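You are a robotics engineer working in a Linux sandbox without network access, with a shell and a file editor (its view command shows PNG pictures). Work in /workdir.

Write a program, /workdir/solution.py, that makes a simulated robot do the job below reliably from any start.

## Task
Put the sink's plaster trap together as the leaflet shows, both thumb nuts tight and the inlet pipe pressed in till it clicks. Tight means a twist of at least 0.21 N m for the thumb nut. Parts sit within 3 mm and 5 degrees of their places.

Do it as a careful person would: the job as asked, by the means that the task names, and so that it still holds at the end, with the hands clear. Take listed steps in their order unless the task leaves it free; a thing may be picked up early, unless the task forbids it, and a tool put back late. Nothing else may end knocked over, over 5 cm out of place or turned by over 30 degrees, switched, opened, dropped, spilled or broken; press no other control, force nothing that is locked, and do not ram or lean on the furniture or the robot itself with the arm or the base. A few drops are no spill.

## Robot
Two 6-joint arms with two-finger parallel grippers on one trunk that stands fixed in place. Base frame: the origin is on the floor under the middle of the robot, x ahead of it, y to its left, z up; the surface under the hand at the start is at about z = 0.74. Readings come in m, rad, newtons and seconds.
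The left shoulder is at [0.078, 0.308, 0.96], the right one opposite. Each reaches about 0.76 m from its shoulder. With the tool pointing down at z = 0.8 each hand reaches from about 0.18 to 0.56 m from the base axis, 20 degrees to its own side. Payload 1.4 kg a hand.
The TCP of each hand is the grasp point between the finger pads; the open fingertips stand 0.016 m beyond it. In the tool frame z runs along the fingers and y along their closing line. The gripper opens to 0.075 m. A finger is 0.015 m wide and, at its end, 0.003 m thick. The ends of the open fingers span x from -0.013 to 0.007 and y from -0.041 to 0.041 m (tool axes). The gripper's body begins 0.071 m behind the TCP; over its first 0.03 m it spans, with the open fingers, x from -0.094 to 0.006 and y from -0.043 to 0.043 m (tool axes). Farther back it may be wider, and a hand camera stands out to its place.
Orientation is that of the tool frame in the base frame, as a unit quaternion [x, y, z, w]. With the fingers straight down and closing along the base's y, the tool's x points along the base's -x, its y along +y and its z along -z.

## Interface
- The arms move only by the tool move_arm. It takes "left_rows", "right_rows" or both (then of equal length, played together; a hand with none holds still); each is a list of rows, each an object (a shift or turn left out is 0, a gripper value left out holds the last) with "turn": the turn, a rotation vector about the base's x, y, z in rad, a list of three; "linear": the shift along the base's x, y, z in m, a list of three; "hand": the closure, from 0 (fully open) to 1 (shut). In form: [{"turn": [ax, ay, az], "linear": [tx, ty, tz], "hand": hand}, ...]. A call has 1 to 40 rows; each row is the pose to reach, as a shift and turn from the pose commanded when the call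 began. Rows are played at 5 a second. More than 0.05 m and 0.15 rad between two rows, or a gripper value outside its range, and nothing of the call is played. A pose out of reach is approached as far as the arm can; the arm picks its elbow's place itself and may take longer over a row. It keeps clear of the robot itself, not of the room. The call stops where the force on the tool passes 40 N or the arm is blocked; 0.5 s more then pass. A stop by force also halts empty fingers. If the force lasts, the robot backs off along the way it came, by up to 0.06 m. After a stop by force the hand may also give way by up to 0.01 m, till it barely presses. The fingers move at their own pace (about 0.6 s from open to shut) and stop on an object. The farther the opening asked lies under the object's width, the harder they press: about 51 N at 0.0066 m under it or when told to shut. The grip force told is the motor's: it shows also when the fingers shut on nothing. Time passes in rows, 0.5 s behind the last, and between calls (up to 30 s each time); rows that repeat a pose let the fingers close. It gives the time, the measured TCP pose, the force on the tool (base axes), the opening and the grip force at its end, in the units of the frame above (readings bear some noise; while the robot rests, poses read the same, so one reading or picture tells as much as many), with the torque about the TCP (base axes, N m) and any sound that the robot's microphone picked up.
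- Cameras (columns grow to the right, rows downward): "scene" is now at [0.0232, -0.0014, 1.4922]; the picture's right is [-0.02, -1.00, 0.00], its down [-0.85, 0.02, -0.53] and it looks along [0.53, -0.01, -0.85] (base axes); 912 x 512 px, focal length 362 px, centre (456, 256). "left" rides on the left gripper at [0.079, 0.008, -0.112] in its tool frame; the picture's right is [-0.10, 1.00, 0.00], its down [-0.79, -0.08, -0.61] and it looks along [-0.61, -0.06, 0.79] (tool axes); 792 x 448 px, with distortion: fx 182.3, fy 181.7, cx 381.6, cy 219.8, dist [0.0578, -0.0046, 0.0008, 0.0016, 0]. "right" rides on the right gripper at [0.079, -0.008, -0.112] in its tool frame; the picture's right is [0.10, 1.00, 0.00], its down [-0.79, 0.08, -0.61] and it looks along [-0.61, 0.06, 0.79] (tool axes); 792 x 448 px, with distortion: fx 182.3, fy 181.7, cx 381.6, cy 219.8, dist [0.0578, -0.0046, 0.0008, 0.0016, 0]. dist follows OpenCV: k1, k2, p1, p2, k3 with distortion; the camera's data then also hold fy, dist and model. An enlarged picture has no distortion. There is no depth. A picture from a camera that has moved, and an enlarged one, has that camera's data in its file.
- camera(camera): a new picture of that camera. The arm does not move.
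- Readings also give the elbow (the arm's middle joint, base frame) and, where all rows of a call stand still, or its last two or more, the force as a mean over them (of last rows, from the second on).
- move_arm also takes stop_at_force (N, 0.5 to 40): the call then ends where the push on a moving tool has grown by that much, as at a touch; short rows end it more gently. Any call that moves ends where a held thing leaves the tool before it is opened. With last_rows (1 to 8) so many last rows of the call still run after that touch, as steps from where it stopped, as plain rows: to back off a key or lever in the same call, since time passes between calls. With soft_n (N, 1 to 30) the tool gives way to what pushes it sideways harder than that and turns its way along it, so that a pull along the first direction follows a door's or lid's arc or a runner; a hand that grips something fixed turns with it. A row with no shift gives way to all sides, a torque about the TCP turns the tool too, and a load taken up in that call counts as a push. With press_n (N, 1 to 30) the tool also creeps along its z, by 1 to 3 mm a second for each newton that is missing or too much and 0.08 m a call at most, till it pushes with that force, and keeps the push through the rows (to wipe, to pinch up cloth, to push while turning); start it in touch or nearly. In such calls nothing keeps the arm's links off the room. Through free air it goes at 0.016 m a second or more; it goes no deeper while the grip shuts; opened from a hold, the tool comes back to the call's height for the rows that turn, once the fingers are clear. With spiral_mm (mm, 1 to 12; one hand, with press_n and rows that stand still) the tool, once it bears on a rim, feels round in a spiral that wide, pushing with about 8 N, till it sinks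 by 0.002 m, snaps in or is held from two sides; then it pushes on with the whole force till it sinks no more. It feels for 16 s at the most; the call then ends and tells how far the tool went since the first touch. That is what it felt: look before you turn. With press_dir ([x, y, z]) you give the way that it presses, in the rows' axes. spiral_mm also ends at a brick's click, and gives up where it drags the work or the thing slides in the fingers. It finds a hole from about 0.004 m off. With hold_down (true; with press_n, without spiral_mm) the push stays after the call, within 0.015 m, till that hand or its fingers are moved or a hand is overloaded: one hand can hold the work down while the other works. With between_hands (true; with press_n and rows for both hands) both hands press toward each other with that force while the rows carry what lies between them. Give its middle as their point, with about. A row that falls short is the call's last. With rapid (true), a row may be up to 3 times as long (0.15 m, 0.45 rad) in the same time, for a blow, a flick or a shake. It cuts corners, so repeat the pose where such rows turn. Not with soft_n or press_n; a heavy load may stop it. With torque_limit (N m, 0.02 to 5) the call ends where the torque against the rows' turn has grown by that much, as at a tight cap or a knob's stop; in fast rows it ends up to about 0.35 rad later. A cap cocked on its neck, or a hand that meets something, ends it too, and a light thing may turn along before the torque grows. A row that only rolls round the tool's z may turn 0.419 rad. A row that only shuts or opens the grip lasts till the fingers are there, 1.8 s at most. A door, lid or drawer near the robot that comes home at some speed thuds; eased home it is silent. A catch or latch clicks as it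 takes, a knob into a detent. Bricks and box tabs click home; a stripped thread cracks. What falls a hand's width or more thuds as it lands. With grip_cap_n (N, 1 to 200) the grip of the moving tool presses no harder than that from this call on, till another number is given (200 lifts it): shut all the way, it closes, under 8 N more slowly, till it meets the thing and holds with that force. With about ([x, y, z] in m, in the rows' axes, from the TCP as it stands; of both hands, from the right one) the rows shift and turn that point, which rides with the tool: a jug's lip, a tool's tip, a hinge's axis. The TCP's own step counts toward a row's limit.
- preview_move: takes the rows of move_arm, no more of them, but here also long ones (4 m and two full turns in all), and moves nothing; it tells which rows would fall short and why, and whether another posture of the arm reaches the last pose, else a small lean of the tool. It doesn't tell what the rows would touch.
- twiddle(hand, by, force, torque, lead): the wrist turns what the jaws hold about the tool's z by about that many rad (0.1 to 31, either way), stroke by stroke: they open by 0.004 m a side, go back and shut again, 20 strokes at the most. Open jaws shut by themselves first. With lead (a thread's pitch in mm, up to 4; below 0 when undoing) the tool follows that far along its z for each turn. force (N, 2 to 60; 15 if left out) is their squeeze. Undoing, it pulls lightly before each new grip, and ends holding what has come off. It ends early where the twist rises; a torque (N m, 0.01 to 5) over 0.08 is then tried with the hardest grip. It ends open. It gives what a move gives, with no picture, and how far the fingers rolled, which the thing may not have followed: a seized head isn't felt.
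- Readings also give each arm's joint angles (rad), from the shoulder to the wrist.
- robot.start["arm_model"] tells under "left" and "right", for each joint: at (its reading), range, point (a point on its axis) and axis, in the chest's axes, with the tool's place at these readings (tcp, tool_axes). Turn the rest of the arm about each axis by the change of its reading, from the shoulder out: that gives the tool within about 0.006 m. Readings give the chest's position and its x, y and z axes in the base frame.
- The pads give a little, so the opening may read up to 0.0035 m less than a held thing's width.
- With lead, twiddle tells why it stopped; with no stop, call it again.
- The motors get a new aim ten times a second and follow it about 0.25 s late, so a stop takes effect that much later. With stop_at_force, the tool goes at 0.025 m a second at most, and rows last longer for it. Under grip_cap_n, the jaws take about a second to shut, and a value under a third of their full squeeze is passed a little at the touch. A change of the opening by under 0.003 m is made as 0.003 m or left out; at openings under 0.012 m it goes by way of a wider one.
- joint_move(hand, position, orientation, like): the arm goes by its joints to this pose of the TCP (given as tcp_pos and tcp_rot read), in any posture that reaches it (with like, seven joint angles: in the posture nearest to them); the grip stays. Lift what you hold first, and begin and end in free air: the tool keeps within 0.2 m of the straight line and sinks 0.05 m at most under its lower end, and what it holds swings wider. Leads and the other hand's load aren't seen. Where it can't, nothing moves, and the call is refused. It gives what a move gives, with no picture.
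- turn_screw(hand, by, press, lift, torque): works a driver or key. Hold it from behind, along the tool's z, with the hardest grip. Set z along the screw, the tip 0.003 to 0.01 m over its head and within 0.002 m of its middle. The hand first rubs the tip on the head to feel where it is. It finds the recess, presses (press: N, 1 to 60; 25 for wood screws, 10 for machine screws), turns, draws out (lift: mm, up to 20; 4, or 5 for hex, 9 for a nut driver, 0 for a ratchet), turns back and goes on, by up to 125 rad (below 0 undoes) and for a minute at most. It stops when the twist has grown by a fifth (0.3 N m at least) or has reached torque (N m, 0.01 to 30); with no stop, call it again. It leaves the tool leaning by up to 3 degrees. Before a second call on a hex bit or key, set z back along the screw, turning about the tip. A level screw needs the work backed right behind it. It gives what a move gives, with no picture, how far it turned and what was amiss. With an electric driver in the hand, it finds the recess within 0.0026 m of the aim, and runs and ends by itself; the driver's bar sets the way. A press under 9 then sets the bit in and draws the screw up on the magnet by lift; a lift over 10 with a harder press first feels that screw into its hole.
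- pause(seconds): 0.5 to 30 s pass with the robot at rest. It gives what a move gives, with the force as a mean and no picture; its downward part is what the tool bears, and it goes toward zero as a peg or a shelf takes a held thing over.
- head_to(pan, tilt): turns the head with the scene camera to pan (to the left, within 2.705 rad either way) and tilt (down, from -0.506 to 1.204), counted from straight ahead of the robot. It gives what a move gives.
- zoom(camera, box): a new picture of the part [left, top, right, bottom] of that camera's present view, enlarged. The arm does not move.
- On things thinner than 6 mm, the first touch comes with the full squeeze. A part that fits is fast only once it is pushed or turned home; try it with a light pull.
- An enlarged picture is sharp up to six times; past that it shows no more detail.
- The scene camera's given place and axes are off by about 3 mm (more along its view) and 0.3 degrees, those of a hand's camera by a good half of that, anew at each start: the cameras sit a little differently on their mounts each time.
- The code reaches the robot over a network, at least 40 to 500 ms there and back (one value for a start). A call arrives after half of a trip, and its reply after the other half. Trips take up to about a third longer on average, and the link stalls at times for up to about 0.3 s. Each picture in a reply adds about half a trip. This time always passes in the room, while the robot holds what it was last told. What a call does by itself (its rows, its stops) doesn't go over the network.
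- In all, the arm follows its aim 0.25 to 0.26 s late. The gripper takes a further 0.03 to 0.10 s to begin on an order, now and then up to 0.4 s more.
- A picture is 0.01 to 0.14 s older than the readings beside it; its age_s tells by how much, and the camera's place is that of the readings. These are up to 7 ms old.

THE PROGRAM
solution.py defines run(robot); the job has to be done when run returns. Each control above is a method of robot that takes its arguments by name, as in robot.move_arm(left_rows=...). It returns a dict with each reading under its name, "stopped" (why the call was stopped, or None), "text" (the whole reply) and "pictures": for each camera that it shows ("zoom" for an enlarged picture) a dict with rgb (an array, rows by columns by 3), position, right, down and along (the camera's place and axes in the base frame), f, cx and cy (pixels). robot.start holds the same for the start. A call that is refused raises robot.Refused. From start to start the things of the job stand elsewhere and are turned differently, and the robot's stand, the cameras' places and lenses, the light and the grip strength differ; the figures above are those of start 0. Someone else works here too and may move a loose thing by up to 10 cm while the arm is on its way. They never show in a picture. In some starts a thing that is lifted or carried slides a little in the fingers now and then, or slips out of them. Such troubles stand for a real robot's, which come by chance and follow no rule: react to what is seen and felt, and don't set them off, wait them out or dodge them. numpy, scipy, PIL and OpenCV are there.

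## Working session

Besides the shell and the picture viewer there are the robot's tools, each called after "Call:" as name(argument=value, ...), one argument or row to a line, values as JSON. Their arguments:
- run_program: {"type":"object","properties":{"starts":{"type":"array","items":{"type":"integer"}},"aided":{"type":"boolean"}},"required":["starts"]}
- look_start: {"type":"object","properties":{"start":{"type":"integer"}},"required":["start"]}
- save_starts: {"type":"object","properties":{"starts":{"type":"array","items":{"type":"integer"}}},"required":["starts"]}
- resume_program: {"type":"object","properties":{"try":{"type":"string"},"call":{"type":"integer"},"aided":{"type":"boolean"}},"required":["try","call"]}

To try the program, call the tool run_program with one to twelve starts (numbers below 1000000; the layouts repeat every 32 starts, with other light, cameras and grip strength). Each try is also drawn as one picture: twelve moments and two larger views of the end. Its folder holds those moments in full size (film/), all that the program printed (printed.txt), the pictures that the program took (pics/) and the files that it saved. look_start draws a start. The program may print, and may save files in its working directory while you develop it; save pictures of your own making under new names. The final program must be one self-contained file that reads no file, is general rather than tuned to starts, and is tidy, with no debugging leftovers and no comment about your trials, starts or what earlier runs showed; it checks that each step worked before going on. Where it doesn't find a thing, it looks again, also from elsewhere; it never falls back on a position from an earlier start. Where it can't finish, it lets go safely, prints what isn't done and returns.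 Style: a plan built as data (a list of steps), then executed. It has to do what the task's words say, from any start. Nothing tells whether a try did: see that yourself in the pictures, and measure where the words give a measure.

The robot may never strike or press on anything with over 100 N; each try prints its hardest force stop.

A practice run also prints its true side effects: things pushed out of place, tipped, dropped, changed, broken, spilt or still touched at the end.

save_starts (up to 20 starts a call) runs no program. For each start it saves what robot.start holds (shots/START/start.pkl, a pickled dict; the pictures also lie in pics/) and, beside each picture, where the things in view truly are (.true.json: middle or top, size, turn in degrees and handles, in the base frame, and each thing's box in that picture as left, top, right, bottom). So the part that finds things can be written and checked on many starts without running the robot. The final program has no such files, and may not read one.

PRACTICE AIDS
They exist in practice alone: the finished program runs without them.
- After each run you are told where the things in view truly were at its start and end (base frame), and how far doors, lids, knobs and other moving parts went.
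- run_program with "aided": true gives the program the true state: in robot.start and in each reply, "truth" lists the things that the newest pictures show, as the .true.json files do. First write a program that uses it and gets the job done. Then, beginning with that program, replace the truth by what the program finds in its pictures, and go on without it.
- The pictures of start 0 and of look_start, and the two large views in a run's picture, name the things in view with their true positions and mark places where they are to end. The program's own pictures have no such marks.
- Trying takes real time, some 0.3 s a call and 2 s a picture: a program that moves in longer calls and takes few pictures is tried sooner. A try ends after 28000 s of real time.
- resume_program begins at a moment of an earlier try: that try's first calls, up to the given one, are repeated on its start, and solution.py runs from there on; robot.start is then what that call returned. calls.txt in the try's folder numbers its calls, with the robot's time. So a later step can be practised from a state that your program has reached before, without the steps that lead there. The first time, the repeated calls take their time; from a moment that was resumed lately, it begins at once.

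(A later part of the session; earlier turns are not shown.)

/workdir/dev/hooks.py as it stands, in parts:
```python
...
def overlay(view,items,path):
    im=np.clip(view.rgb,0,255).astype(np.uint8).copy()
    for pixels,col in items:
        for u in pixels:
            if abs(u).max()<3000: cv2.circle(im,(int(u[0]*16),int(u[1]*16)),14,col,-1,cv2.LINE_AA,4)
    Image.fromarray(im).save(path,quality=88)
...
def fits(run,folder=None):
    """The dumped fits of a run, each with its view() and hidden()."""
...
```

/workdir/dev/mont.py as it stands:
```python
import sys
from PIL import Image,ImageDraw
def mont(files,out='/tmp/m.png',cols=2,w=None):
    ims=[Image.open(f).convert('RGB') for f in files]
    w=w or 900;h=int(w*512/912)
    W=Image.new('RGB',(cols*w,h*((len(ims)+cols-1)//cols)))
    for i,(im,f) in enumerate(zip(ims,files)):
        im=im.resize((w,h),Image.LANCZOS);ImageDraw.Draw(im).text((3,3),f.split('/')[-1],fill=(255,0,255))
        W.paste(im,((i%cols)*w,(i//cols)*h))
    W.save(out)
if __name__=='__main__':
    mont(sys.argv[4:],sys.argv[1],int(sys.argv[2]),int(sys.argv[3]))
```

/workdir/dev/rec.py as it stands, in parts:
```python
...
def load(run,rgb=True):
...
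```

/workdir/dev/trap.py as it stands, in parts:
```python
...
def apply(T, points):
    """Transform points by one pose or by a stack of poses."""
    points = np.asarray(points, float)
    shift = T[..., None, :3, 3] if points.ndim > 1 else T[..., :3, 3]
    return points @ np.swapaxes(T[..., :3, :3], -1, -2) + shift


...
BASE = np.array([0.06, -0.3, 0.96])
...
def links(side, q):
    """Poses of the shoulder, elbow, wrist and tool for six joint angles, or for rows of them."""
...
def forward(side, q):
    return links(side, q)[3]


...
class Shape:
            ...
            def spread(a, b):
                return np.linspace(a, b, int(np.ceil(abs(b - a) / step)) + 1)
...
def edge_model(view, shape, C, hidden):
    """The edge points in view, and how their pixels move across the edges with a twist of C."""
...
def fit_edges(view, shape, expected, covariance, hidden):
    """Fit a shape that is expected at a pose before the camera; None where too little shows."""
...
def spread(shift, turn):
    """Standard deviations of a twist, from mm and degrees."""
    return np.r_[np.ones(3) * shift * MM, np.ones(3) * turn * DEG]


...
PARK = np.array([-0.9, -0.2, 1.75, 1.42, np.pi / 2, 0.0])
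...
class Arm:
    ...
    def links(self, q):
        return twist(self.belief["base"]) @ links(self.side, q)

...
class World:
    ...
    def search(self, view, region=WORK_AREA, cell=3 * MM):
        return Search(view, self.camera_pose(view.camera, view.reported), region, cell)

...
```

```bash
cd /workdir/dev; python3 - <<'EOF'
import pickle,re,collections
from trap import *
from scipy.optimize import differential_evolution
np.set_printoptions(precision=3,suppress=True,linewidth=170)
D=pickle.load(open('../runs/031_start2/prev.pkl','rb'))
hit=np.array(['body' in d[2] for d in D]);ok=~hit
Q=np.array([d[1] for d in D]);F=links('right',Q)
short=np.array([float(re.search(r'short by ([\d.]+)',d[2]).group(1)) if h else 0 for d,h in zip(D,hit)])
def sd(p,x0,z0):
    a,b=p[...,0]-x0,p[...,2]-z0
    return np.hypot(np.maximum(a,0),np.maximum(b,0))+np.minimum(np.maximum(a,b),0)
def clear(T):
    c=apply(T,np.array([-.028,0,-.07]));w=apply(T,np.array([-.044,0,-.2]))
    return sd(c,.137,.86)-.094,sd(w,.137,.86),np.linalg.norm(c-BASE,axis=-1),np.linalg.norm(w-BASE,axis=-1)
a,b,c,d=clear(F[3])
for i in np.flatnonzero(hit&(a>0)): print(Q[i],'a %.3f wrist %.3f dshoulder %.3f %.3f short %.3f'%(a[i],b[i],c[i],d[i],short[i]))
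print('ok lowest wrist',np.sort(b[ok])[:10],'shoulder',np.sort(c[ok])[:10],np.sort(d[ok])[:10])
print(np.array(clear(forward('right',[.986,.063,2.494,-.045,1.737,.185]))),np.array(clear(forward('right',[1.166,.037,2.615,-.728,1.833,.171]))),np.array(clear(forward('right',PARK))))
EOF
```

```text
[ 1.142  0.543  1.614  1.139  1.6   -0.183] a 0.012 wrist 0.217 dshoulder 0.353 0.400 short 0.004
[ 1.249  0.702  1.948 -0.173  2.193  0.64 ] a 0.016 wrist 0.082 dshoulder 0.464 0.389 short 0.078
[ 1.056  0.278  2.212  0.241  1.508 -0.144] a 0.000 wrist 0.175 dshoulder 0.349 0.311 short 0.004
[ 0.956 -1.18   2.779  0.756  2.279  0.575] a 0.048 wrist 0.220 dshoulder 0.138 0.134 short 0.052
[1.135 0.427 2.103 0.381 2.04  1.093] a 0.005 wrist 0.140 dshoulder 0.363 0.331 short 0.028
[ 0.826 -0.995  2.731  0.469  1.932  0.254] a 0.071 wrist 0.237 dshoulder 0.184 0.162 short 0.013
[ 0.348 -0.462  2.654  0.595  1.641  0.188] a 0.028 wrist 0.214 dshoulder 0.182 0.183 short 0.033
[ 1.062 -1.056  2.856  0.665  1.926  0.409] a 0.000 wrist 0.200 dshoulder 0.138 0.122 short 0.058
[ 0.702 -1.068  2.758  0.771  1.574  0.003] a 0.024 wrist 0.226 dshoulder 0.135 0.142 short 0.067
[ 0.707 -0.052  2.654  0.032  1.947  0.583] a 0.043 wrist 0.163 dshoulder 0.263 0.210 short 0.011
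[0.756 0.281 2.423 0.496 1.868 1.767] a 0.016 wrist 0.151 dshoulder 0.270 0.250 short 0.015
[ 0.813  0.232  2.813 -0.411  2.604  0.996] a 0.037 wrist 0.077 dshoulder 0.256 0.196 short 0.026
[ 0.726 -0.84   2.685  0.453  1.675  0.092] a 0.066 wrist 0.241 dshoulder 0.197 0.176 short 0.004
ok lowest wrist [0.065 0.072 0.078 0.093 0.107 0.109 0.109 0.112 0.116 0.116] shoulder [0.138 0.155 0.158 0.158 0.163 0.168 0.169 0.169 0.172 0.175] [0.138 0.139 0.142 0.158 0.158 0.159 0.161 0.163 0.167 0.167]
[0.02  0.168 0.314 0.253] [0.037 0.162 0.351 0.245] [0.167 0.389 0.272 0.358]
```

```bash
cd /workdir/dev; python3 - <<'EOF'
import pickle,re,collections
from trap import *
from scipy.optimize import differential_evolution
np.set_printoptions(precision=3,suppress=True,linewidth=170)
D=pickle.load(open('../runs/031_start2/prev.pkl','rb'))
hit=np.array(['body' in d[2] for d in D]);ok=~hit
Q=np.array([d[1] for d in D]);F=links('right',Q)
short=np.array([float(re.search(r'short by ([\d.]+)',d[2]).group(1)) if h else 0 for d,h in zip(D,hit)])
R=links('right',np.array([[.986,.063,2.494,-.045,1.737,.185],[1.166,.037,2.615,-.728,1.833,.171]]))[3]
def sd(p,x0,z0):
    a,b=p[...,0]-x0,p[...,2]-z0
    return np.hypot(np.maximum(a,0),np.maximum(b,0))+np.minimum(np.maximum(a,b),0)
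far=np.linalg.norm(apply(F[3],np.array([-.044,0,-.2]))-BASE,axis=-1)>.2
def margin(T,v):
    x0,z0=v[:2];S=v[2:].reshape(-1,3)
    return np.min([sd(apply(T,np.array([s[0],0,s[1]])),x0,z0)-s[2] for s in S],0)
def loss(v):
    m=margin(F[3],v);return (1/(1+np.exp(np.clip(np.where(hit,-m,m)/.002,-30,30)))*np.where(hit,3,1))[far].sum()+(np.abs(margin(R,v))/.004).sum()
for seed in range(3):
    r=differential_evolution(loss,[(.10,.18),(.82,.93),(-.08,0),(-.12,-.03),(.02,.12),(.03,.1),(-.16,-.05),(.01,.09)],seed=seed,maxiter=300,tol=1e-4,popsize=15)
    m=margin(F[3],r.x);print(r.x,r.fun,(hit&(m>0)&far).sum(),(ok&(m<0)&far).sum(),margin(R,r.x),np.sort(m[hit&far])[-6:])
EOF
```

```text
[ 0.162  0.848 -0.029 -0.054  0.072  0.086 -0.11   0.022] 10.675286287696295 2 1 [0. 0.] [-0.006 -0.005 -0.005 -0.002  0.     0.014]
[ 0.162  0.848 -0.029 -0.054  0.072  0.086 -0.11   0.022] 10.675315064757855 2 1 [0. 0.] [-0.006 -0.005 -0.005 -0.002  0.     0.014]
[ 0.162  0.848 -0.029 -0.054  0.072  0.086 -0.11   0.021] 10.675736077987919 2 1 [0. 0.] [-0.006 -0.005 -0.005 -0.002  0.     0.014]
```

```bash
cd /workdir/dev; grep -h DONE ../runs/029_start1/log.txt ../runs/030*/log.txt ../runs/016*/log.txt; python3 lg.py 030_start6 0 135 -v | grep -v "^ *known" | cut -c1-190 | sed -n 18,150p
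```

```text
DONE
DONE
DONE tighten the first nut #339 t 0
DONE
DONE
DONE tighten the second nut #497 t 0
DONE
DONE
DONE
DONE
DONE press the inlet pipe in #551 t 0
DONE slide the yellow weir into its slots #79 20:51:17 cpu 24
    while steps and steps[0].number<=upto: s=f.complete_one(steps);steps.remove(s);print('DONE',s.name,'#%d'%robot.n,time.strftime('%H:%M:%S'),'cpu %.0f'%time.process_time())
    while steps and steps[0].number<=upto: s=f.complete_one(steps);steps.remove(s);print('DONE',s.name,'#%d'%robot.n,time.strftime('%H:%M:%S'),'cpu %.0f'%time.process_time())
DONE slide the blue weir into its slots #232 20:59:48 cpu 44
 . #20 scene second nut: sup 0.69 shown 1.00 d [2.8 1.7 -1.6] r 0.6
 . #21 scene pipe: sup 0.50 shown 1.00 d [-0.3 -0.4 1.9] r 2.0
SURVEY
 go #22 l at [466.7 43.9 868.7] err [-2.2 1.7 -3.6] F [0.2 0.7 2.6] w 40.2
 . #23 left tank: sup 0.52 shown 1.00 d [-5.7 -3. 17.9] r 3.8
 go #24 l at [408.6 -58.5 909.7] err [-0.3 -0.9 -2.5] F [-3.4 3.5 -1.3] w 40.2
 . #25 left tank: sup 0.49 shown 1.00 d [0.9 -4.5 1.6] r 1.2
 . #25 left tank: sup 0.49 shown 1.00 d [0.9 -4.5 1.6] r 1.2
offsets [0.6 0.2 0.3 1.8 3.8 -2.2] base [1.5 -6.4 0. 0. -0. -0. ]
go #26 l at [192.6 457. 1040.6] err [0.7 -0.3 0.8] F [1.8 0.1 0.6] w 40.2
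SURVEY
 go #27 r at [476.1 -129.3 933.9] err [0.1 -1.3 -4.5] F [1. 0.3 0.1] w 40.2
 . #28 right tank: sup 0.51 shown 0.99 d [2.9 -6.4 0.6] r 1.9
 go #29 r at [388.2 -83.8 888.9] err [0.5 -1.2 -4.7] F [2.8 0.8 1.1] w 40.2
 . #30 right tank: sup 0.48 shown 1.00 d [0.4 5. 0.2] r 1.0
 . #30 right tank: sup 0.48 shown 1.00 d [0.4 5. 0.2] r 1.0
offsets [1.2 -0.2 0.6 -0.4 1.6 -0.5] base [-1.3 -4. 0.1 -0. -0. -0.1]
go #31 r at [189.3 -468.2 1042.8] err [1.1 -0.2 3. ] F [0.1 -0.4 -0.3] w 40.2
HOP right basket take(307.8 -92.0 816.0 y44.9 t0.0) q[40. 30. 104. 45. 89. -5.] spare 152 -> spot (260.0 -210.0 740.0 y-75.0 t0.0) q[14. 2. 143. 34. 89. 89.] spare 295
 TAKE
 go #32 r at [308.2 -87.9 861.9] err [0.4 4.1 0.9] F [-2.3 -0.1 1.3] w 67.9
 . #33 right basket: sup 0.43 shown 1.00 d [1. -3.2 0.9] r 0.7
 . #33 right basket: sup 0.43 shown 1.00 d [0.3 -3.6 1.4] r 1.3
 slide #34 r at [304.9 -92.9 833.9] err [-2.9 -0.6 -2.1] F [2.4 2.3 0.7] w 67.9
 . #35 right basket: sup 0.42 shown 1.00 d [0. -1.1 0.6] r 0.5
 . #35 right basket: sup 0.42 shown 1.00 d [0. -1.1 0.6] r 0.6
 slide #36 r at [306.3 -92.1 816.1] err [-1.5 0.3 -0. ] F [0.1 1.3 0.8] w 67.9
 grip #37 r at [306.1 -93.4 815.1] err [-1.7 -0.9 -1. ] F [-0.5 -0.8 1.8] w 45.6
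 LIFT
 slide #38 r at [307. -94.3 882.1] err [-0.9 -1.4 -4.1] F [0.5 -0.2 -2.2] w 45.6
 . #39 right basket: sup 0.42 shown 0.91 d [0.1 1.8 0.9] r 1.2
 . #39 right basket: sup 0.42 shown 0.91 d [0.1 1.8 1. ] r 1.2
 SET_DOWN
 go #40 r at [258.1 -207.7 884. ] err [-0.8 -0.5 -1.7] F [3.6 0.5 -0.5] w 45.6
 . #41 right basket: sup 0.45 shown 0.87 d [0.7 0.1 0.5] r 0.1
 . #41 right basket: sup 0.45 shown 0.86 d [0.7 0.1 0.5] r 0.1
 slide #42 r at [257.7 -207. 814.4] err [-1.3 -0.6 0.6] F [-0.7 0.4 5.2] w 45.6
 RELEASE
 grip #43 r at [257.6 -207.3 814.6] err [-1.4 -0.9 0.8] F [-0.1 -0.3 0.1] w 56.6
 slide #44 r at [258.5 -206.7 883.8] err [-0.5 -0.4 0.1] F [-0.9 0.9 -2.7] w 56.6
go #45 r at [182.4 -465.4 1039.5] err [-1.2 1.2 -0.3] F [0. 0.5 -1.7] w 56.6
CHECKPOINT 45
STOCK
 . #46 scene tank: sup 0.47 shown 1.00 d [-0.3 0.1 0.4] r 0.2
 . #46 scene tank: sup 0.47 shown 1.00 d [-0.4 0.1 0.5] r 0.2
 . #46 scene lid: sup 0.55 shown 1.00 d [-0.1 0.2 -0.2] r 0.3
 . #46 scene blue weir: sup 0.78 shown 0.67 d [1. 0. -0.9] r 0.3
 . #46 scene yellow weir: sup 0.78 shown 0.76 d [0.9 -0.1 -0.2] r 0.6
 . #46 scene green weir: sup 0.51 shown 0.56 d [0.4 0. -0.6] r 0.1
 . #46 scene basket: sup 0.65 shown 1.00 d [-1. 0.8 -0.7] r 0.2
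 . #46 scene first nut: sup 0.67 shown 1.00 d [0.5 0.4 -1.9] r 0.3
 . #46 scene second nut: sup 0.64 shown 1.00 d [0.7 0.3 -1.8] r 0.2
 . #46 scene pipe: sup 0.49 shown 1.00 d [0.1 0.2 -0.3] r 1.0
 . #46 scene pipe: sup 0.50 shown 1.00 d [0.1 0.2 -0.3] r 1.3
HOP right tank take(502.1 -150.0 827.2 y-90.3 t10.0) q[10. 47. 75. 55. 80. 100.] spare 73 -> spot (330.0 -60.0 740.0 y-135.3 t0.0) q[21. 37. 93. 53. 80. 65.] spare 119
 TAKE
 go #47 r at [501.5 -149. 873. ] err [-0.6 1.1 0.8] F [-4.9 -0.4 -1.3] w 48.8
 . #48 right tank: sup 0.50 shown 0.96 d [0.1 -1. -0.6] r 0.3
 slide #49 r at [501.4 -149.1 847.4] err [-0.7 1.1 0.3] F [-1.1 -0.4 1.3] w 48.8
 . #50 right tank: sup 0.48 shown 0.90 d [-0.2 -0.4 -0.1] r 0.1
 . #50 right tank: sup 0.48 shown 0.90 d [-0.2 -0.4 -0.1] r 0.1
 slide #51 r at [500.5 -150. 825.4] err [-1.5 0.2 -1.7] F [3.6 0.2 0.4] w 48.8
 grip #52 r at [500.1 -150.1 824.3] err [-1.9 0.1 -2.7] F [1. 0. 1.3] w 27.7
 DRAG
 slide #53 r at [500.1 -150.2 825.2] err [-1.9 0.1 -4.8] F [-5.7 -0.9 -1.9] w 27.7
 slide #54 r at [378.3 -108.9 824.9] err [1. -0.7 -3.5] F [4.2 -0.1 0.4] w 27.7
 slide #55 r at [378.2 -108.5 824.3] err [0.9 -0.6 -1.1] F [7.1 2.6 2.9] w 27.7
 RELEASE
 grip #56 r at [377.8 -109.1 824.4] err [0.5 -1.2 -1. ] F [0. -0.4 0.4] w 37.8
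 slide #57 r at [378.4 -108.1 868.1] err [1. -0.2 -2.3] F [-0.6 -0.6 -2.5] w 37.8
go #58 r at [180.6 -463.3 1039.8] err [-2.5 2.1 -0. ] F [-0.5 2.8 -1.9] w 37.8
CHECKPOINT 58
STOCK
 . #59 scene tank: sup 0.48 shown 1.00 d [3.5 -0.1 1.3] r 2.0
 . #59 scene tank: sup 0.48 shown 1.00 d [3.5 -0.1 1.3] r 2.0
 . #59 scene lid: sup 0.54 shown 1.00 d [-0.3 0.1 0.1] r 0.2
 . #59 scene blue weir: sup 0.78 shown 0.67 d [0.7 0. -0.8] r 0.4
 . #59 scene yellow weir: sup 0.76 shown 0.83 d [0.7 0. -0.1] r 0.6
 . #59 scene green weir: sup 0.51 shown 0.56 d [0.4 0. -0.8] r 0.2
 . #59 scene basket: sup 0.64 shown 1.00 d [0.4 -0.1 -1. ] r 0.3
 . #59 scene first nut: sup 0.68 shown 1.00 d [0.3 0.3 -1.4] r 0.3
 . #59 scene second nut: sup 0.63 shown 1.00 d [0.6 0.3 -1.7] r 0.2
 . #59 scene pipe: sup 0.52 shown 1.00 d [0.1 0.2 -0.7] r 0.8
HOP left yellow weir skew 21 take(649.5 47.4 804.8 y-68.6 t63.0) q[13. 70. 52. 9. 42. -34.] spare 29 -> seat (324.5 -69.1 789.1 y-137.3 t0.0) q[57. 15. 148. -47. 99. 4.] spare 318
 TAKE
 go #60 l at [651.8 47.5 851.4] err [2.3 0.1 1.6] F [-7.5 2.2 0.9] w 44.9
 . #61 left yellow weir: sup 0.59 shown 0.81 d [0.7 -1.4 -4.6] r 1.0
 slide #62 l at [650. 46.9 823.8] err [0.4 -0.3 -0.3] F [-1.8 1.3 0.6] w 44.9
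 . #63 left yellow weir: sup 0.70 shown 0.77 d [0.1 0.2 0.4] r 0.1
 slide #64 l at [649.4 46.8 805.4] err [-0.3 -0.5 1. ] F [-0.8 0.4 1.8] w 44.9
 grip #65 l at [648.9 46.6 802.8] err [-0.8 -0.6 -1.4] F [2.5 2.2 -0.1] w 9.4
 LIFT
 slide #66 l at [649.2 43.6 905. ] err [-0.6 -3.4 1.3] F [-2.2 -0.1 -1.1] w 3.9
 . #67 left yellow weir: sup 0.69 shown 0.74 d [-1.9 -3. 1.3] r 0.5
 ENTER
 go #68 l at [289.1 -30.1 900.5] err [-2.3 2.6 -5.3] F [-0.1 1.2 1.7] w 3.9 in tank (13.0 -4.2 102.8 y-0.1 t0.9)
 . #69 left yellow weir: sup 0.73 shown 0.61 d [-2. 2.1 1.1] r 0.6
 . #69 left tank: sup 0.50 shown 0.84 d [-0.3 -2.7 4.8] r 0.9
 slide #70 l at [290.8 -31.3 887. ] err [-1.2 1.9 -3. ] F [0.2 1. 3.4] w 3.9 in tank (12.6 -2.6 87.9 y0.1 t0.6)
 . #71 left yellow weir: sup 0.75 shown 0.63 d [-1.8 2. 0.2] r 1.4
 . #71 left tank: sup 0.50 shown 0.84 d [0.2 0. 0.3] r 0.2
 . #71 left tank: sup 0.50 shown 0.84 d [0.2 0. 0.3] r 0.2
 . #72 scene yellow weir: sup 0.78 shown 0.45 d [-2.1 3. 0.7] r 0.9
 . #72 scene tank: sup 0.53 shown 0.64 d [-0.7 0.2 2.1] r 0.2
 shake #73 l at [294.3 -36. 869.9] err [0.4 -0.8 1.6] F [0.8 -0.8 2.4] w 3.9 in tank (13.3 1.1 72.1 y0.1 t0.2)
 LOWER
 slide #74 l at [293. -35. 843.7] err [-0.9 0.2 -1.4] F [-0.2 -1.1 1.2] w 3.9 in tank (13.6 -0.8 45.6 y0.0 t0.3)
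 RELEASE
 grip #75 l at [292.8 -35. 843.8] err [-1.1 0.1 -1.4] F [0. -0.2 0.5] w 14.0
 slide #76 l at [293.2 -35.6 874.2] err [-0.7 -0.3 -1.2] F [0.5 0.2 -2.4] w 14.0
 . #77 left tank: sup 0.50 shown 0.90 d [-0.2 -0.9 1.5] r 0.2
 . #77 left tank: sup 0.50 shown 0.90 d [-0.2 -0.9 1.5] r 0.2
 . #77 left yellow weir: sup 0.84 shown 0.22 d [0.4 0.7 2.5] r 10.3
go #78 l at [188.5 458.2 1040.8] err [0.3 0.2 1. ] F [0.5 -0.3 -2.9] w 14.0
SEATED
 . #79 scene tank: sup 0.52 shown 0.96 d [-0.9 0.5 1.3] r 0.2
 . #79 scene yellow weir: sup 0.76 shown 0.35 d [-2. -1.9 -3.2] r 8.3
off yellow weir [1.6 -3.7 5.5] False
CHECKPOINT 79
STOCK
 . #80 scene tank: sup 0.48 shown 0.95 d [-0.5 0.4 0.6] r 0.1
 . #80 scene tank: sup 0.49 shown 0.95 d [-0.6 0.4 0.8] r 0.2
 . #80 scene lid: sup 0.54 shown 1.00 d [-0.2 0.1 0.1] r 0.2
 . #80 scene blue weir: sup 0.77 shown 0.84 d [0.9 0. -0.5] r 0.9
 . #80 scene green weir: sup 0.51 shown 0.56 d [0.5 0.1 -1. ] r 0.0
 . #80 scene basket: sup 0.64 shown 1.00 d [0.1 -0.2 -0.5] r 0.1
 . #80 scene first nut: sup 0.68 shown 1.00 d [0.2 0.2 -1. ] r 0.2
 . #80 scene second nut: sup 0.64 shown 1.00 d [0.4 0.2 -1.2] r 0.1
 . #80 scene pipe: sup 0.52 shown 1.00 d [0.1 0.2 -0.7] r 0.8
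HOP right yellow weir take(325.7 -70.0 805.4 y130.7 t7.6) q[44. 32. 102. 48. 83. -87.] spare 149 -> seat (323.8 -68.9 744.4 y42.7 t0.1) q[43. 28. 107. 43. 79. -91.] spare 164
 TAKE
 go #82 r at [326.3 -68.7 848.7] err [0.6 1.3 -1.6] F [0.5 -0.7 1.4] w 25.0
 . #83 right yellow weir: sup 0.47 shown 0.49 d [-3.9 2.4 4.3] r 5.0
```

```bash
cd /workdir/dev; python3 mont.py /tmp/m.png 2 800 ../runs/030_start6/ov/o0077.jpg ../runs/030_start6/ov/o0079.jpg ../runs/030_start6/ov/o0071.jpg ../runs/030_start6/ov/o0061.jpg
```

```text
(no output)
```

View /tmp/m.png

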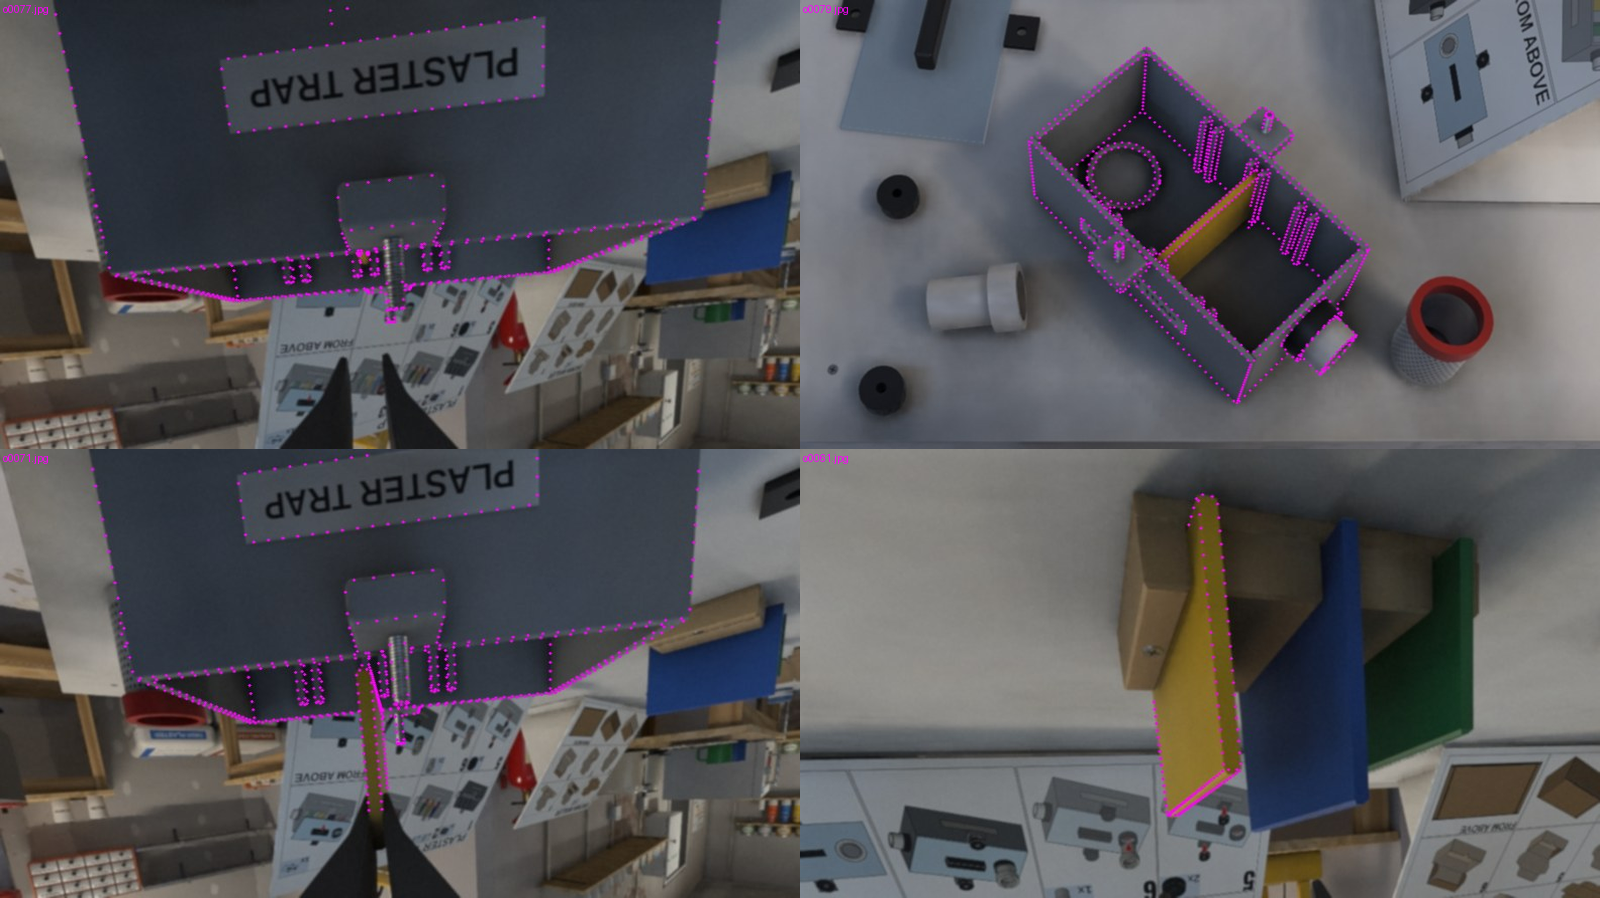

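```bash
cd /workdir/dev; python3 lg.py 030_start11 20 80 -v | grep -v "^ *known" | grep -v "scene \(lid\|first\|second\|pipe\|basket\)" | cut -c1-190 | sed -n 1,75p; python3 mont.py /tmp/m.png 2 800 ../runs/030_start11/ov/o0047.jpg ../runs/030_start11/ov/o0049.jpg ../runs/030_start11/ov/o0057.jpg ../runs/030_start11/ov/o0059.jpg
```

```text
== 030_start11
SURVEY
 go #21 l at [445.8 60.6 868.8] err [4.6 2.2 -3.4] F [-2.3 0.7 1.4] w 40.0
 . #22 left tank: sup 0.52 shown 0.96 d [1.4 5.1 -22.2] r 5.3
 go #23 l at [383.6 -45.3 914.2] err [2.5 -4.1 2.2] F [-1.8 3.4 -1.3] w 40.0
 . #24 left tank: sup 0.50 shown 1.00 d [1.5 1. 2.3] r 0.3
 . #24 left tank: sup 0.50 shown 1.00 d [1.5 1. 2.3] r 0.3
offsets [-0.1 -0.7 1.2 -5.4 -0.8 0.3] base [-17.1 1.2 -0.2 -0. -0. 0.1]
go #25 l at [172.3 465.6 1039.1] err [0.8 0.1 -1. ] F [0.8 -0.4 -0.7] w 40.0
SURVEY
 go #26 r at [447.4 -108.8 936.7] err [-1. 3. -1.7] F [-5.6 -2.2 -1.5] w 40.0
 . #27 right tank: sup 0.56 shown 0.96 d [-10.5 8.4 3.7] r 2.7
 go #28 r at [344.8 -68.4 869.7] err [-0.5 -2.1 -2.6] F [1.8 1.4 -0.6] w 40.0
 . #29 right tank: sup 0.55 shown 1.00 d [-2.5 6. 6.4] r 0.9
offsets [-1.1 1. -0.7 3. -0.1 -2.4] base [-0.2 0.9 -0.5 -0. -0. 0.8]
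go #31 r at [198.2 -461.6 1045.4] err [2. -1.5 5.1] F [1.4 -0.2 0.3] w 40.0
HOP right tank take(480.2 -137.5 826.6 y94.5 t10.0) q[22. 44. 76. 55. 80. -72.] spare 75 -> spot (380.0 -90.0 740.0 y-175.5 t0.0) q[24. 25. 108. 42. 80. -69.] spare 168
 TAKE
 go #32 r at [480. -137.1 870.9] err [-0.2 0.3 -0.7] F [4.2 1.6 0.6] w 49.0
 . #33 right tank: sup 0.62 shown 0.76 d [-3.5 -0.2 -3.1] r 0.5
 slide #34 r at [479.7 -136.9 847.7] err [-0.1 0.5 1.6] F [-0.5 0.6 1. ] w 49.0
 . #35 right tank: sup 0.60 shown 0.67 d [-0.3 -0.2 -1. ] r 0.1
 slide #36 r at [479.6 -136.9 828.2] err [-0.3 0.5 2.1] F [-0.2 -0.2 0.7] w 49.0
 grip #37 r at [479.2 -136.8 826.4] err [-0.6 0.6 0.4] F [2.5 1.5 3.7] w 27.6
 DRAG
 slide #38 r at [479.1 -136.7 827.4] err [-0.7 0.7 -1.6] F [5.9 2.7 -1.9] w 27.6
 slide #39 r at [385.5 -163.5 826.5] err [0.6 -2.8 -3.9] F [3.4 0.2 -2.7] w 27.6
 slide #40 r at [385.4 -163.4 825.9] err [-0.2 -2.8 -2.3] F [2.4 0. 2. ] w 27.6
 RELEASE
 grip #41 r at [385.4 -163.5 825.8] err [-0.2 -2.9 -2.4] F [0.8 -0.4 -0.3] w 37.6
 slide #42 r at [382.1 -162.9 868.6] err [-3.4 -2.3 -4.5] F [1. -1.2 -2.9] w 37.6
go #43 r at [197.2 -458.7 1041.1] err [0.4 0.2 2.2] F [1.9 -0.4 1.6] w 37.6
CHECKPOINT 43
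STOCK
 . #44 scene tank: sup 0.51 shown 1.00 d [0.7 -4.6 0.4] r 0.4
 . #44 scene blue weir: sup 0.78 shown 0.67 d [0.7 -0. -1. ] r 0.2
 . #44 scene yellow weir: sup 0.62 shown 0.84 d [0.4 -0.1 -0. ] r 0.7
 . #44 scene green weir: sup 0.52 shown 0.56 d [0.3 0.1 -0.5] r 0.1
HOP left yellow weir skew 27 take(653.0 47.8 808.7 y-63.0 t57.0) q[16. 69. 48. 15. 51. -31.] spare 23 -> seat (367.9 -95.7 789.0 y-175.9 t0.0) q[38. 26. 118. -11. 51. -31.] spare 200
 TAKE
 go #46 l at [657.6 46.4 864.3] err [4.6 -1.4 10.5] F [5.8 -0.8 1. ] w 45.0
 . #47 left yellow weir: sup 0.53 shown 0.84 d [9.9 -3. 4.7] r 0.9
 slide #48 l at [656.4 48.6 837.7] err [2.5 -0.3 8.6] F [2.4 0.4 1.4] w 45.0
 . #49 left yellow weir: sup 0.50 shown 0.84 d [5.5 -0.8 0.3] r 0.4
 slide #50 l at [656.8 48.3 818.5] err [2.7 -0.5 9.9] F [1.1 0. 0.7] w 45.0
 TROUBLE take the fingers do not get round the yellow weir
Trying again: the fingers do not get round the yellow weir.
WITHDRAW
 grip #51 l at [654.8 48.7 814. ] err [0.4 -0.8 5.3] F [-7.2 2.6 1.2] w 57.0
 slide #52 l at [655.2 49.8 841.7] err [0.1 -0.6 -2.1] F [6.7 -2.1 -1. ] w 57.0
 go #53 l at [159. 473.1 1029.1] err [-4.7 -3.9 -9.6] F [0.5 -1.6 -3.7] w 57.0
CHECKPOINT 53
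STOCK
 . #54 scene tank: sup 0.50 shown 1.00 d [-0.2 0.1 0.3] r 0.1
 . #54 scene blue weir: sup 0.83 shown 0.66 d [0.4 0. -0.9] r 0.4
 . #54 scene yellow weir: sup 0.62 shown 0.83 d [0.3 -0. 0. ] r 0.8
 . #54 scene green weir: sup 0.52 shown 0.56 d [-0. 0.1 -0.6] r 0.2
HOP left yellow weir skew 36 take(652.4 47.1 808.6 y-54.0 t57.0) q[18. 70. 47. 10. 59. -23.] spare 22 -> seat (367.9 -95.7 789.0 y-175.9 t0.1) q[39. 29. 113. -9. 50. -32.] spare 183
 TAKE
 go #55 l at [651.3 47.1 858.8] err [-1.1 -0. 5.2] F [-10.1 2.7 0.5] w 45.0
 . #56 left yellow weir: sup 0.54 shown 0.82 d [0.9 -1. -0.2] r 0.1
 slide #57 l at [652.5 46.4 830.4] err [0. -0.7 1.9] F [0.3 -0.4 1.3] w 45.0
 . #58 left yellow weir: sup 0.54 shown 0.81 d [-0.8 0.4 -0. ] r 0.5
 slide #59 l at [653.4 45.7 811.2] err [1. -1.4 2.6] F [1.5 0.2 1.9] w 45.0
 grip #60 l at [655.2 46.2 809.4] err [2.9 -0.9 0.9] F [-2.2 2.7 1. ] w 10.6
 LIFT
 slide #61 l at [650.4 44.5 888.8] err [-1.8 -2.5 -19.7] F [10.6 -2.7 0.3] w 4.0
 . #62 left yellow weir: sup 0.78 shown 0.83 d [-3.5 -6.8 -1.5] r 0.7
 ENTER
 go #63 l at [364.7 -48. 910.4] err [-0.7 -0.5 -2.6] F [-0.2 -0.4 1.2] w 4.0 in tank (13.9 -0.1 105.9 y-0.2 t0.4)
 . #64 left yellow weir: sup 0.66 shown 0.62 d [0.5 -1.2 1.7] r 1.2
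 . #64 left tank: sup 0.55 shown 0.86 d [-0. -2.4 1.1] r 0.6
 slide #65 l at [364.3 -30.9 888.7] err [0.3 0. -2. ] F [0.2 -0.4 2.1] w 4.0 in tank (13.3 0.2 89.0 y-0.1 t0.5)
 . #66 left yellow weir: sup 0.61 shown 0.61 d [-0.1 2.7 6.2] r 9.5
 . #66 left tank: sup 0.52 shown 0.84 d [0.9 -0.2 -0.5] r 0.2Traceback (most recent call last):
  File "/workdir/dev/mont.py", line 12, in <module>
    mont(sys.argv[4:],sys.argv[1],int(sys.argv[2]),int(sys.argv[3]))
    ~~~~^^^^^^^^^^^^^^^^^^^^^^^^^^^^^^^^^^^^^^^^^^^^^^^^^^^^^^^^^^^^
  File "/workdir/dev/mont.py", line 4, in mont
    ims=[Image.open(f).convert('RGB') for f in files]
         ~~~~~~~~~~^^^
    fp = builtins.open(filename, "rb")
FileNotFoundError: [Errno 2] No such file or directory: '../runs/030_start11/ov/o0057.jpg'
```

View /tmp/m.png

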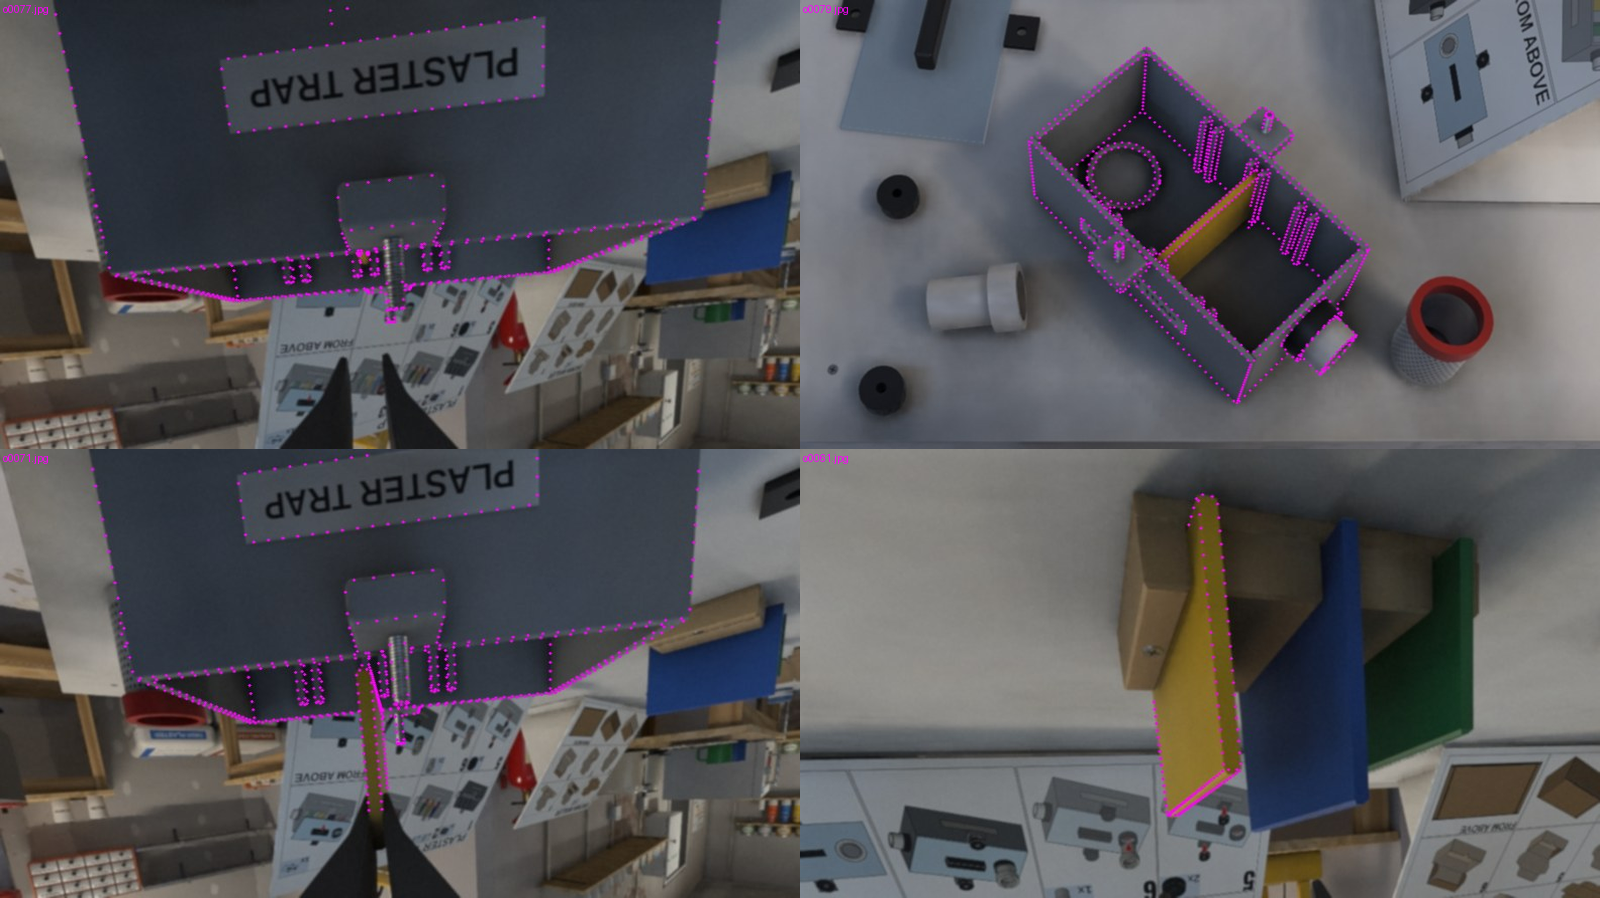

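```bash
cd /workdir/dev; python3 lg.py 030_start11 66 110 -v | grep -v "^ *known" | grep -v "scene \(lid\|first\|second\|pipe\|basket\)" | cut -c1-170 | sed -n 1,60p; ls ../runs/030_start11/ov | tr '\n' ' ' | cut -c150-500
```

```text
== 030_start11
 . #66 left yellow weir: sup 0.61 shown 0.61 d [-0.1 2.7 6.2] r 9.5
 . #66 left tank: sup 0.52 shown 0.84 d [0.9 -0.2 -0.5] r 0.2
 . #67 scene yellow weir: sup 0.07 shown 0.88 d [0.5 0.4 -0.5] r 4.1
 . #67 scene yellow weir: sup 0.84 shown 0.86 d [-2.4 8.1 13. ] r 9.1
 . #67 scene tank: sup 0.52 shown 0.75 d [-0.1 0.1 0.5] r 0.1
 shake #68 l at [370.4 -44.5 878.2] err [4.3 -1.3 9.9] F [-2.6 1.9 4.8] w 4.0 in tank (7.6 2.8 80.5 y0.3 t1.1)
 slide #69 l at [366.5 -42.3 889.8] err [0.4 0.9 -3.5] F [-0.9 -0.6 -2.3] w 4.0 in tank (12.6 -0.7 91.3 y0.2 t0.5)
 slide #70 l at [367.4 -42.8 889.1] err [1.6 0.1 -0.4] F [0.9 0.5 2.1] w 4.0 in tank (11.3 -0.2 90.4 y0.2 t0.1)
 . #71 left yellow weir: sup 0.63 shown 0.60 d [1.2 0.6 -2.6] r 1.0
 . #71 left tank: sup 0.55 shown 0.88 d [-1.2 -1.2 0.7] r 0.4
 . #72 scene yellow weir: sup 0.68 shown 0.79 d [-1.2 2.1 2.1] r 1.0
 . #72 scene tank: sup 0.52 shown 0.72 d [-0.1 0.9 0.2] r 0.0
 shake #73 l at [365.4 -43.1 872.9] err [0.8 0.4 1.6] F [-0.4 0.4 0.2] w 4.0 in tank (12.2 0.1 71.6 y0.1 t0.1)
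 LOWER
 slide #74 l at [365.9 -43.2 847.3] err [1.3 0.3 -1. ] F [0. -0.3 1.5] w 4.0 in tank (12.0 -0.1 45.8 y-0.0 t0.3)
 RELEASE
 grip #75 l at [365.8 -43. 846.8] err [1.2 0.5 -1.5] F [-0.1 -0.6 1.6] w 14.0
 slide #76 l at [365.9 -44. 874.5] err [1.3 -0.3 -3.8] F [0.1 -0.4 -2. ] w 14.0
 . #77 left tank: sup 0.54 shown 0.95 d [0.3 -1.6 0.7] r 0.3
 . #77 left yellow weir: sup 0.65 shown 0.31 d [-0.8 1.2 2.1] r 3.9
go #78 l at [158.5 473.1 1038.8] err [1.1 1.3 -0.1] F [0.4 -1.4 -1.7] w 14.0
SEATED
 . #79 scene tank: sup 0.53 shown 0.96 d [0. -0.8 0.2] r 0.3
 . #79 scene yellow weir: sup 0.80 shown 0.37 d [-0. -1.3 -1.9] r 2.0
off yellow weir [1.4 -0.9 1.5] True
DONE slide the yellow weir into its slots #79 20:51:17 cpu 24
CHECKPOINT 79
STOCK
 . #80 scene tank: sup 0.51 shown 0.96 d [0. -0.6 0.1] r 0.2
 . #80 scene blue weir: sup 0.61 shown 0.84 d [2.9 0.1 1.9] r 1.7
 . #80 scene green weir: sup 0.45 shown 0.56 d [-0.4 -0.2 -0.3] r 0.1
 . #80 scene green weir: sup 0.46 shown 0.56 d [-0.7 -0.3 -0. ] r 0.1
HOP left blue weir skew 39 take(690.8 47.1 817.1 y-51.2 t69.1) q[16. 78. 39. -3. 56. -15.] spare 13 -> seat (408.7 -92.6 789.0 y-175.9 t0.1) q[32. 35. 111. -23. 39. -28.]
 TAKE
 go #81 l at [693.5 47.3 867.3] err [2.7 0.2 5.1] F [-1.6 0.4 0.5] w 44.8
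 . #82 left blue weir: sup 0.29 shown 0.86 d [9. 2.9 11.9] r 0.7
 . #82 left blue weir: sup 0.30 shown 0.85 d [14.7 -8.7 11.7] r 4.7
 . #82 left blue weir: sup 0.46 shown 0.78 d [7.4 -17.6 6.1] r 23.4
 TROUBLE slide the left arm does not reach the place
Trying again: the left arm does not reach the place.
WITHDRAW
 grip #83 l at [691.8 46.2 861.9] err [2.7 -0.6 5.8] F [-2.2 1.1 1. ] w 56.8
 slide #84 l at [689.3 46.2 902.2] err [-0.1 -0.6 -5.3] F [4.6 -1.5 -0.9] w 56.8
 go #85 l at [154.5 473.3 1040.8] err [-0.1 0.6 1.2] F [2.9 2.8 2.5] w 56.8
CHECKPOINT 85
STOCK
 . #86 scene tank: sup 0.51 shown 0.96 d [0. -0.5 0.1] r 0.2
 . #86 scene blue weir: sup 0.10 shown 0.84 d [-0.3 3.8 -1.6] r 2.0
 . #86 scene blue weir: sup 0.62 shown 0.86 d [0.6 19.5 0.5] r 19.5
 . #86 scene green weir: sup 0.45 shown 0.53 d [0.2 -0.1 -0.2] r 0.1
 . #86 scene green weir: sup 0.87 shown 0.22 d [-13.2 1.7 0.3] r 0.4
HOP left blue weir skew 51 take(699.0 45.7 818.6 y-44.3 t68.0) q[18. 77. 41. -5. 65. -12.] spare 15 -> seat (408.7 -92.6 789.0 y-175.8 t0.2) q[32. 35. 111. -23. 39. -28.]
 TAKE
 go #87 l at [700.7 47.8 865.1] err [1.7 2.1 1.5] F [0.1 -0.1 1.5] w 44.8
 . #88 left blue weir: sup 0.27 shown 0.86 d [4.5 -5.8 12.2] r 1.2
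 . #88 left blue weir: sup 0.29 shown 0.76 d [7.5 -8.7 -4.7] r 1.9
 . #88 left blue weir: sup 0.25 shown 0.79 d [28.5 -8.9 6.3] r 32.9
 slide #89 l at [701.4 45.4 840.7] err [0.7 0.4 0.4] F [-3. 1. 1.7] w 44.8
 . #90 left blue weir: sup 0.12 shown 0.79 d [2.6 -1.1 3.1] r 0.4
o0022.jpg o0024.jpg o0027.jpg o0029.jpg o0033.jpg o0035.jpg o0044.jpg o0045.jpg o0047.jpg o0049.jpg o0054.jpg o0056.jpg o0058.jpg o0062.jpg o0064.jpg o0066.jpg o0067.jpg o0071.jpg o0072.jpg o0077.jpg o0079.jpg o0080.jpg o0082.jpg o0086.jpg o0088.jpg o0090.jpg o0094.jpg o0095.jpg o0097.jpg o0099.jpg o0103.jpg o0104.jpg o0105.jpg o0106.jpg 
```

```bash
cd /workdir/dev; cat > refit.py <<'EOF'
"""refit.py run n part [k]: the k-th fit of that picture, predicted (green) and refitted (magenta)"""
import sys,hooks
from trap import *
def draw(d,path,f=None):
    v=d['view']();items=[(edge_model(v,d['shape'],d['pred'],d['hidden'])[0],(0,255,0))]
    f=f or fit_edges(v,d['shape'],d['pred'],d['cov'],d['hidden'])
    if f: items.append((edge_model(v,d['shape'],f.C,d['hidden'])[0],(255,0,255)))
    hooks.overlay(v,items,path);return f
EOF
python3 - <<'EOF'
import hooks,refit,mont
from trap import *
F=hooks.fits('030_start11');out=[]
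for n,name in((82,'blue weir'),(47,'yellow weir'),(66,'yellow weir'),(86,'green weir')):
    d=[d for d in F if d['n']==n and d['part']==name][0];f=refit.draw(d,'/tmp/r%d.jpg'%n);out.append('/tmp/r%d.jpg'%n)
    print(n,f.support,np.sqrt(np.diag(d['cov']))/spread(1,1))
mont.mont(out,'/tmp/m.png',2,800)
EOF
```

```text
82 0.2937832808608878 [2.6 3.3 4.  0.3 0.5 0.5]
47 0.5320126724874382 [3.5 3.9 4.3 0.4 0.6 0.5]
66 0.6060608909033972 [0.3 1.1 0.9 1.4 0.2 0.2]
86 0.4490170113215136 [0.5 0.3 0.5 0.2 0.2 0.3]
```

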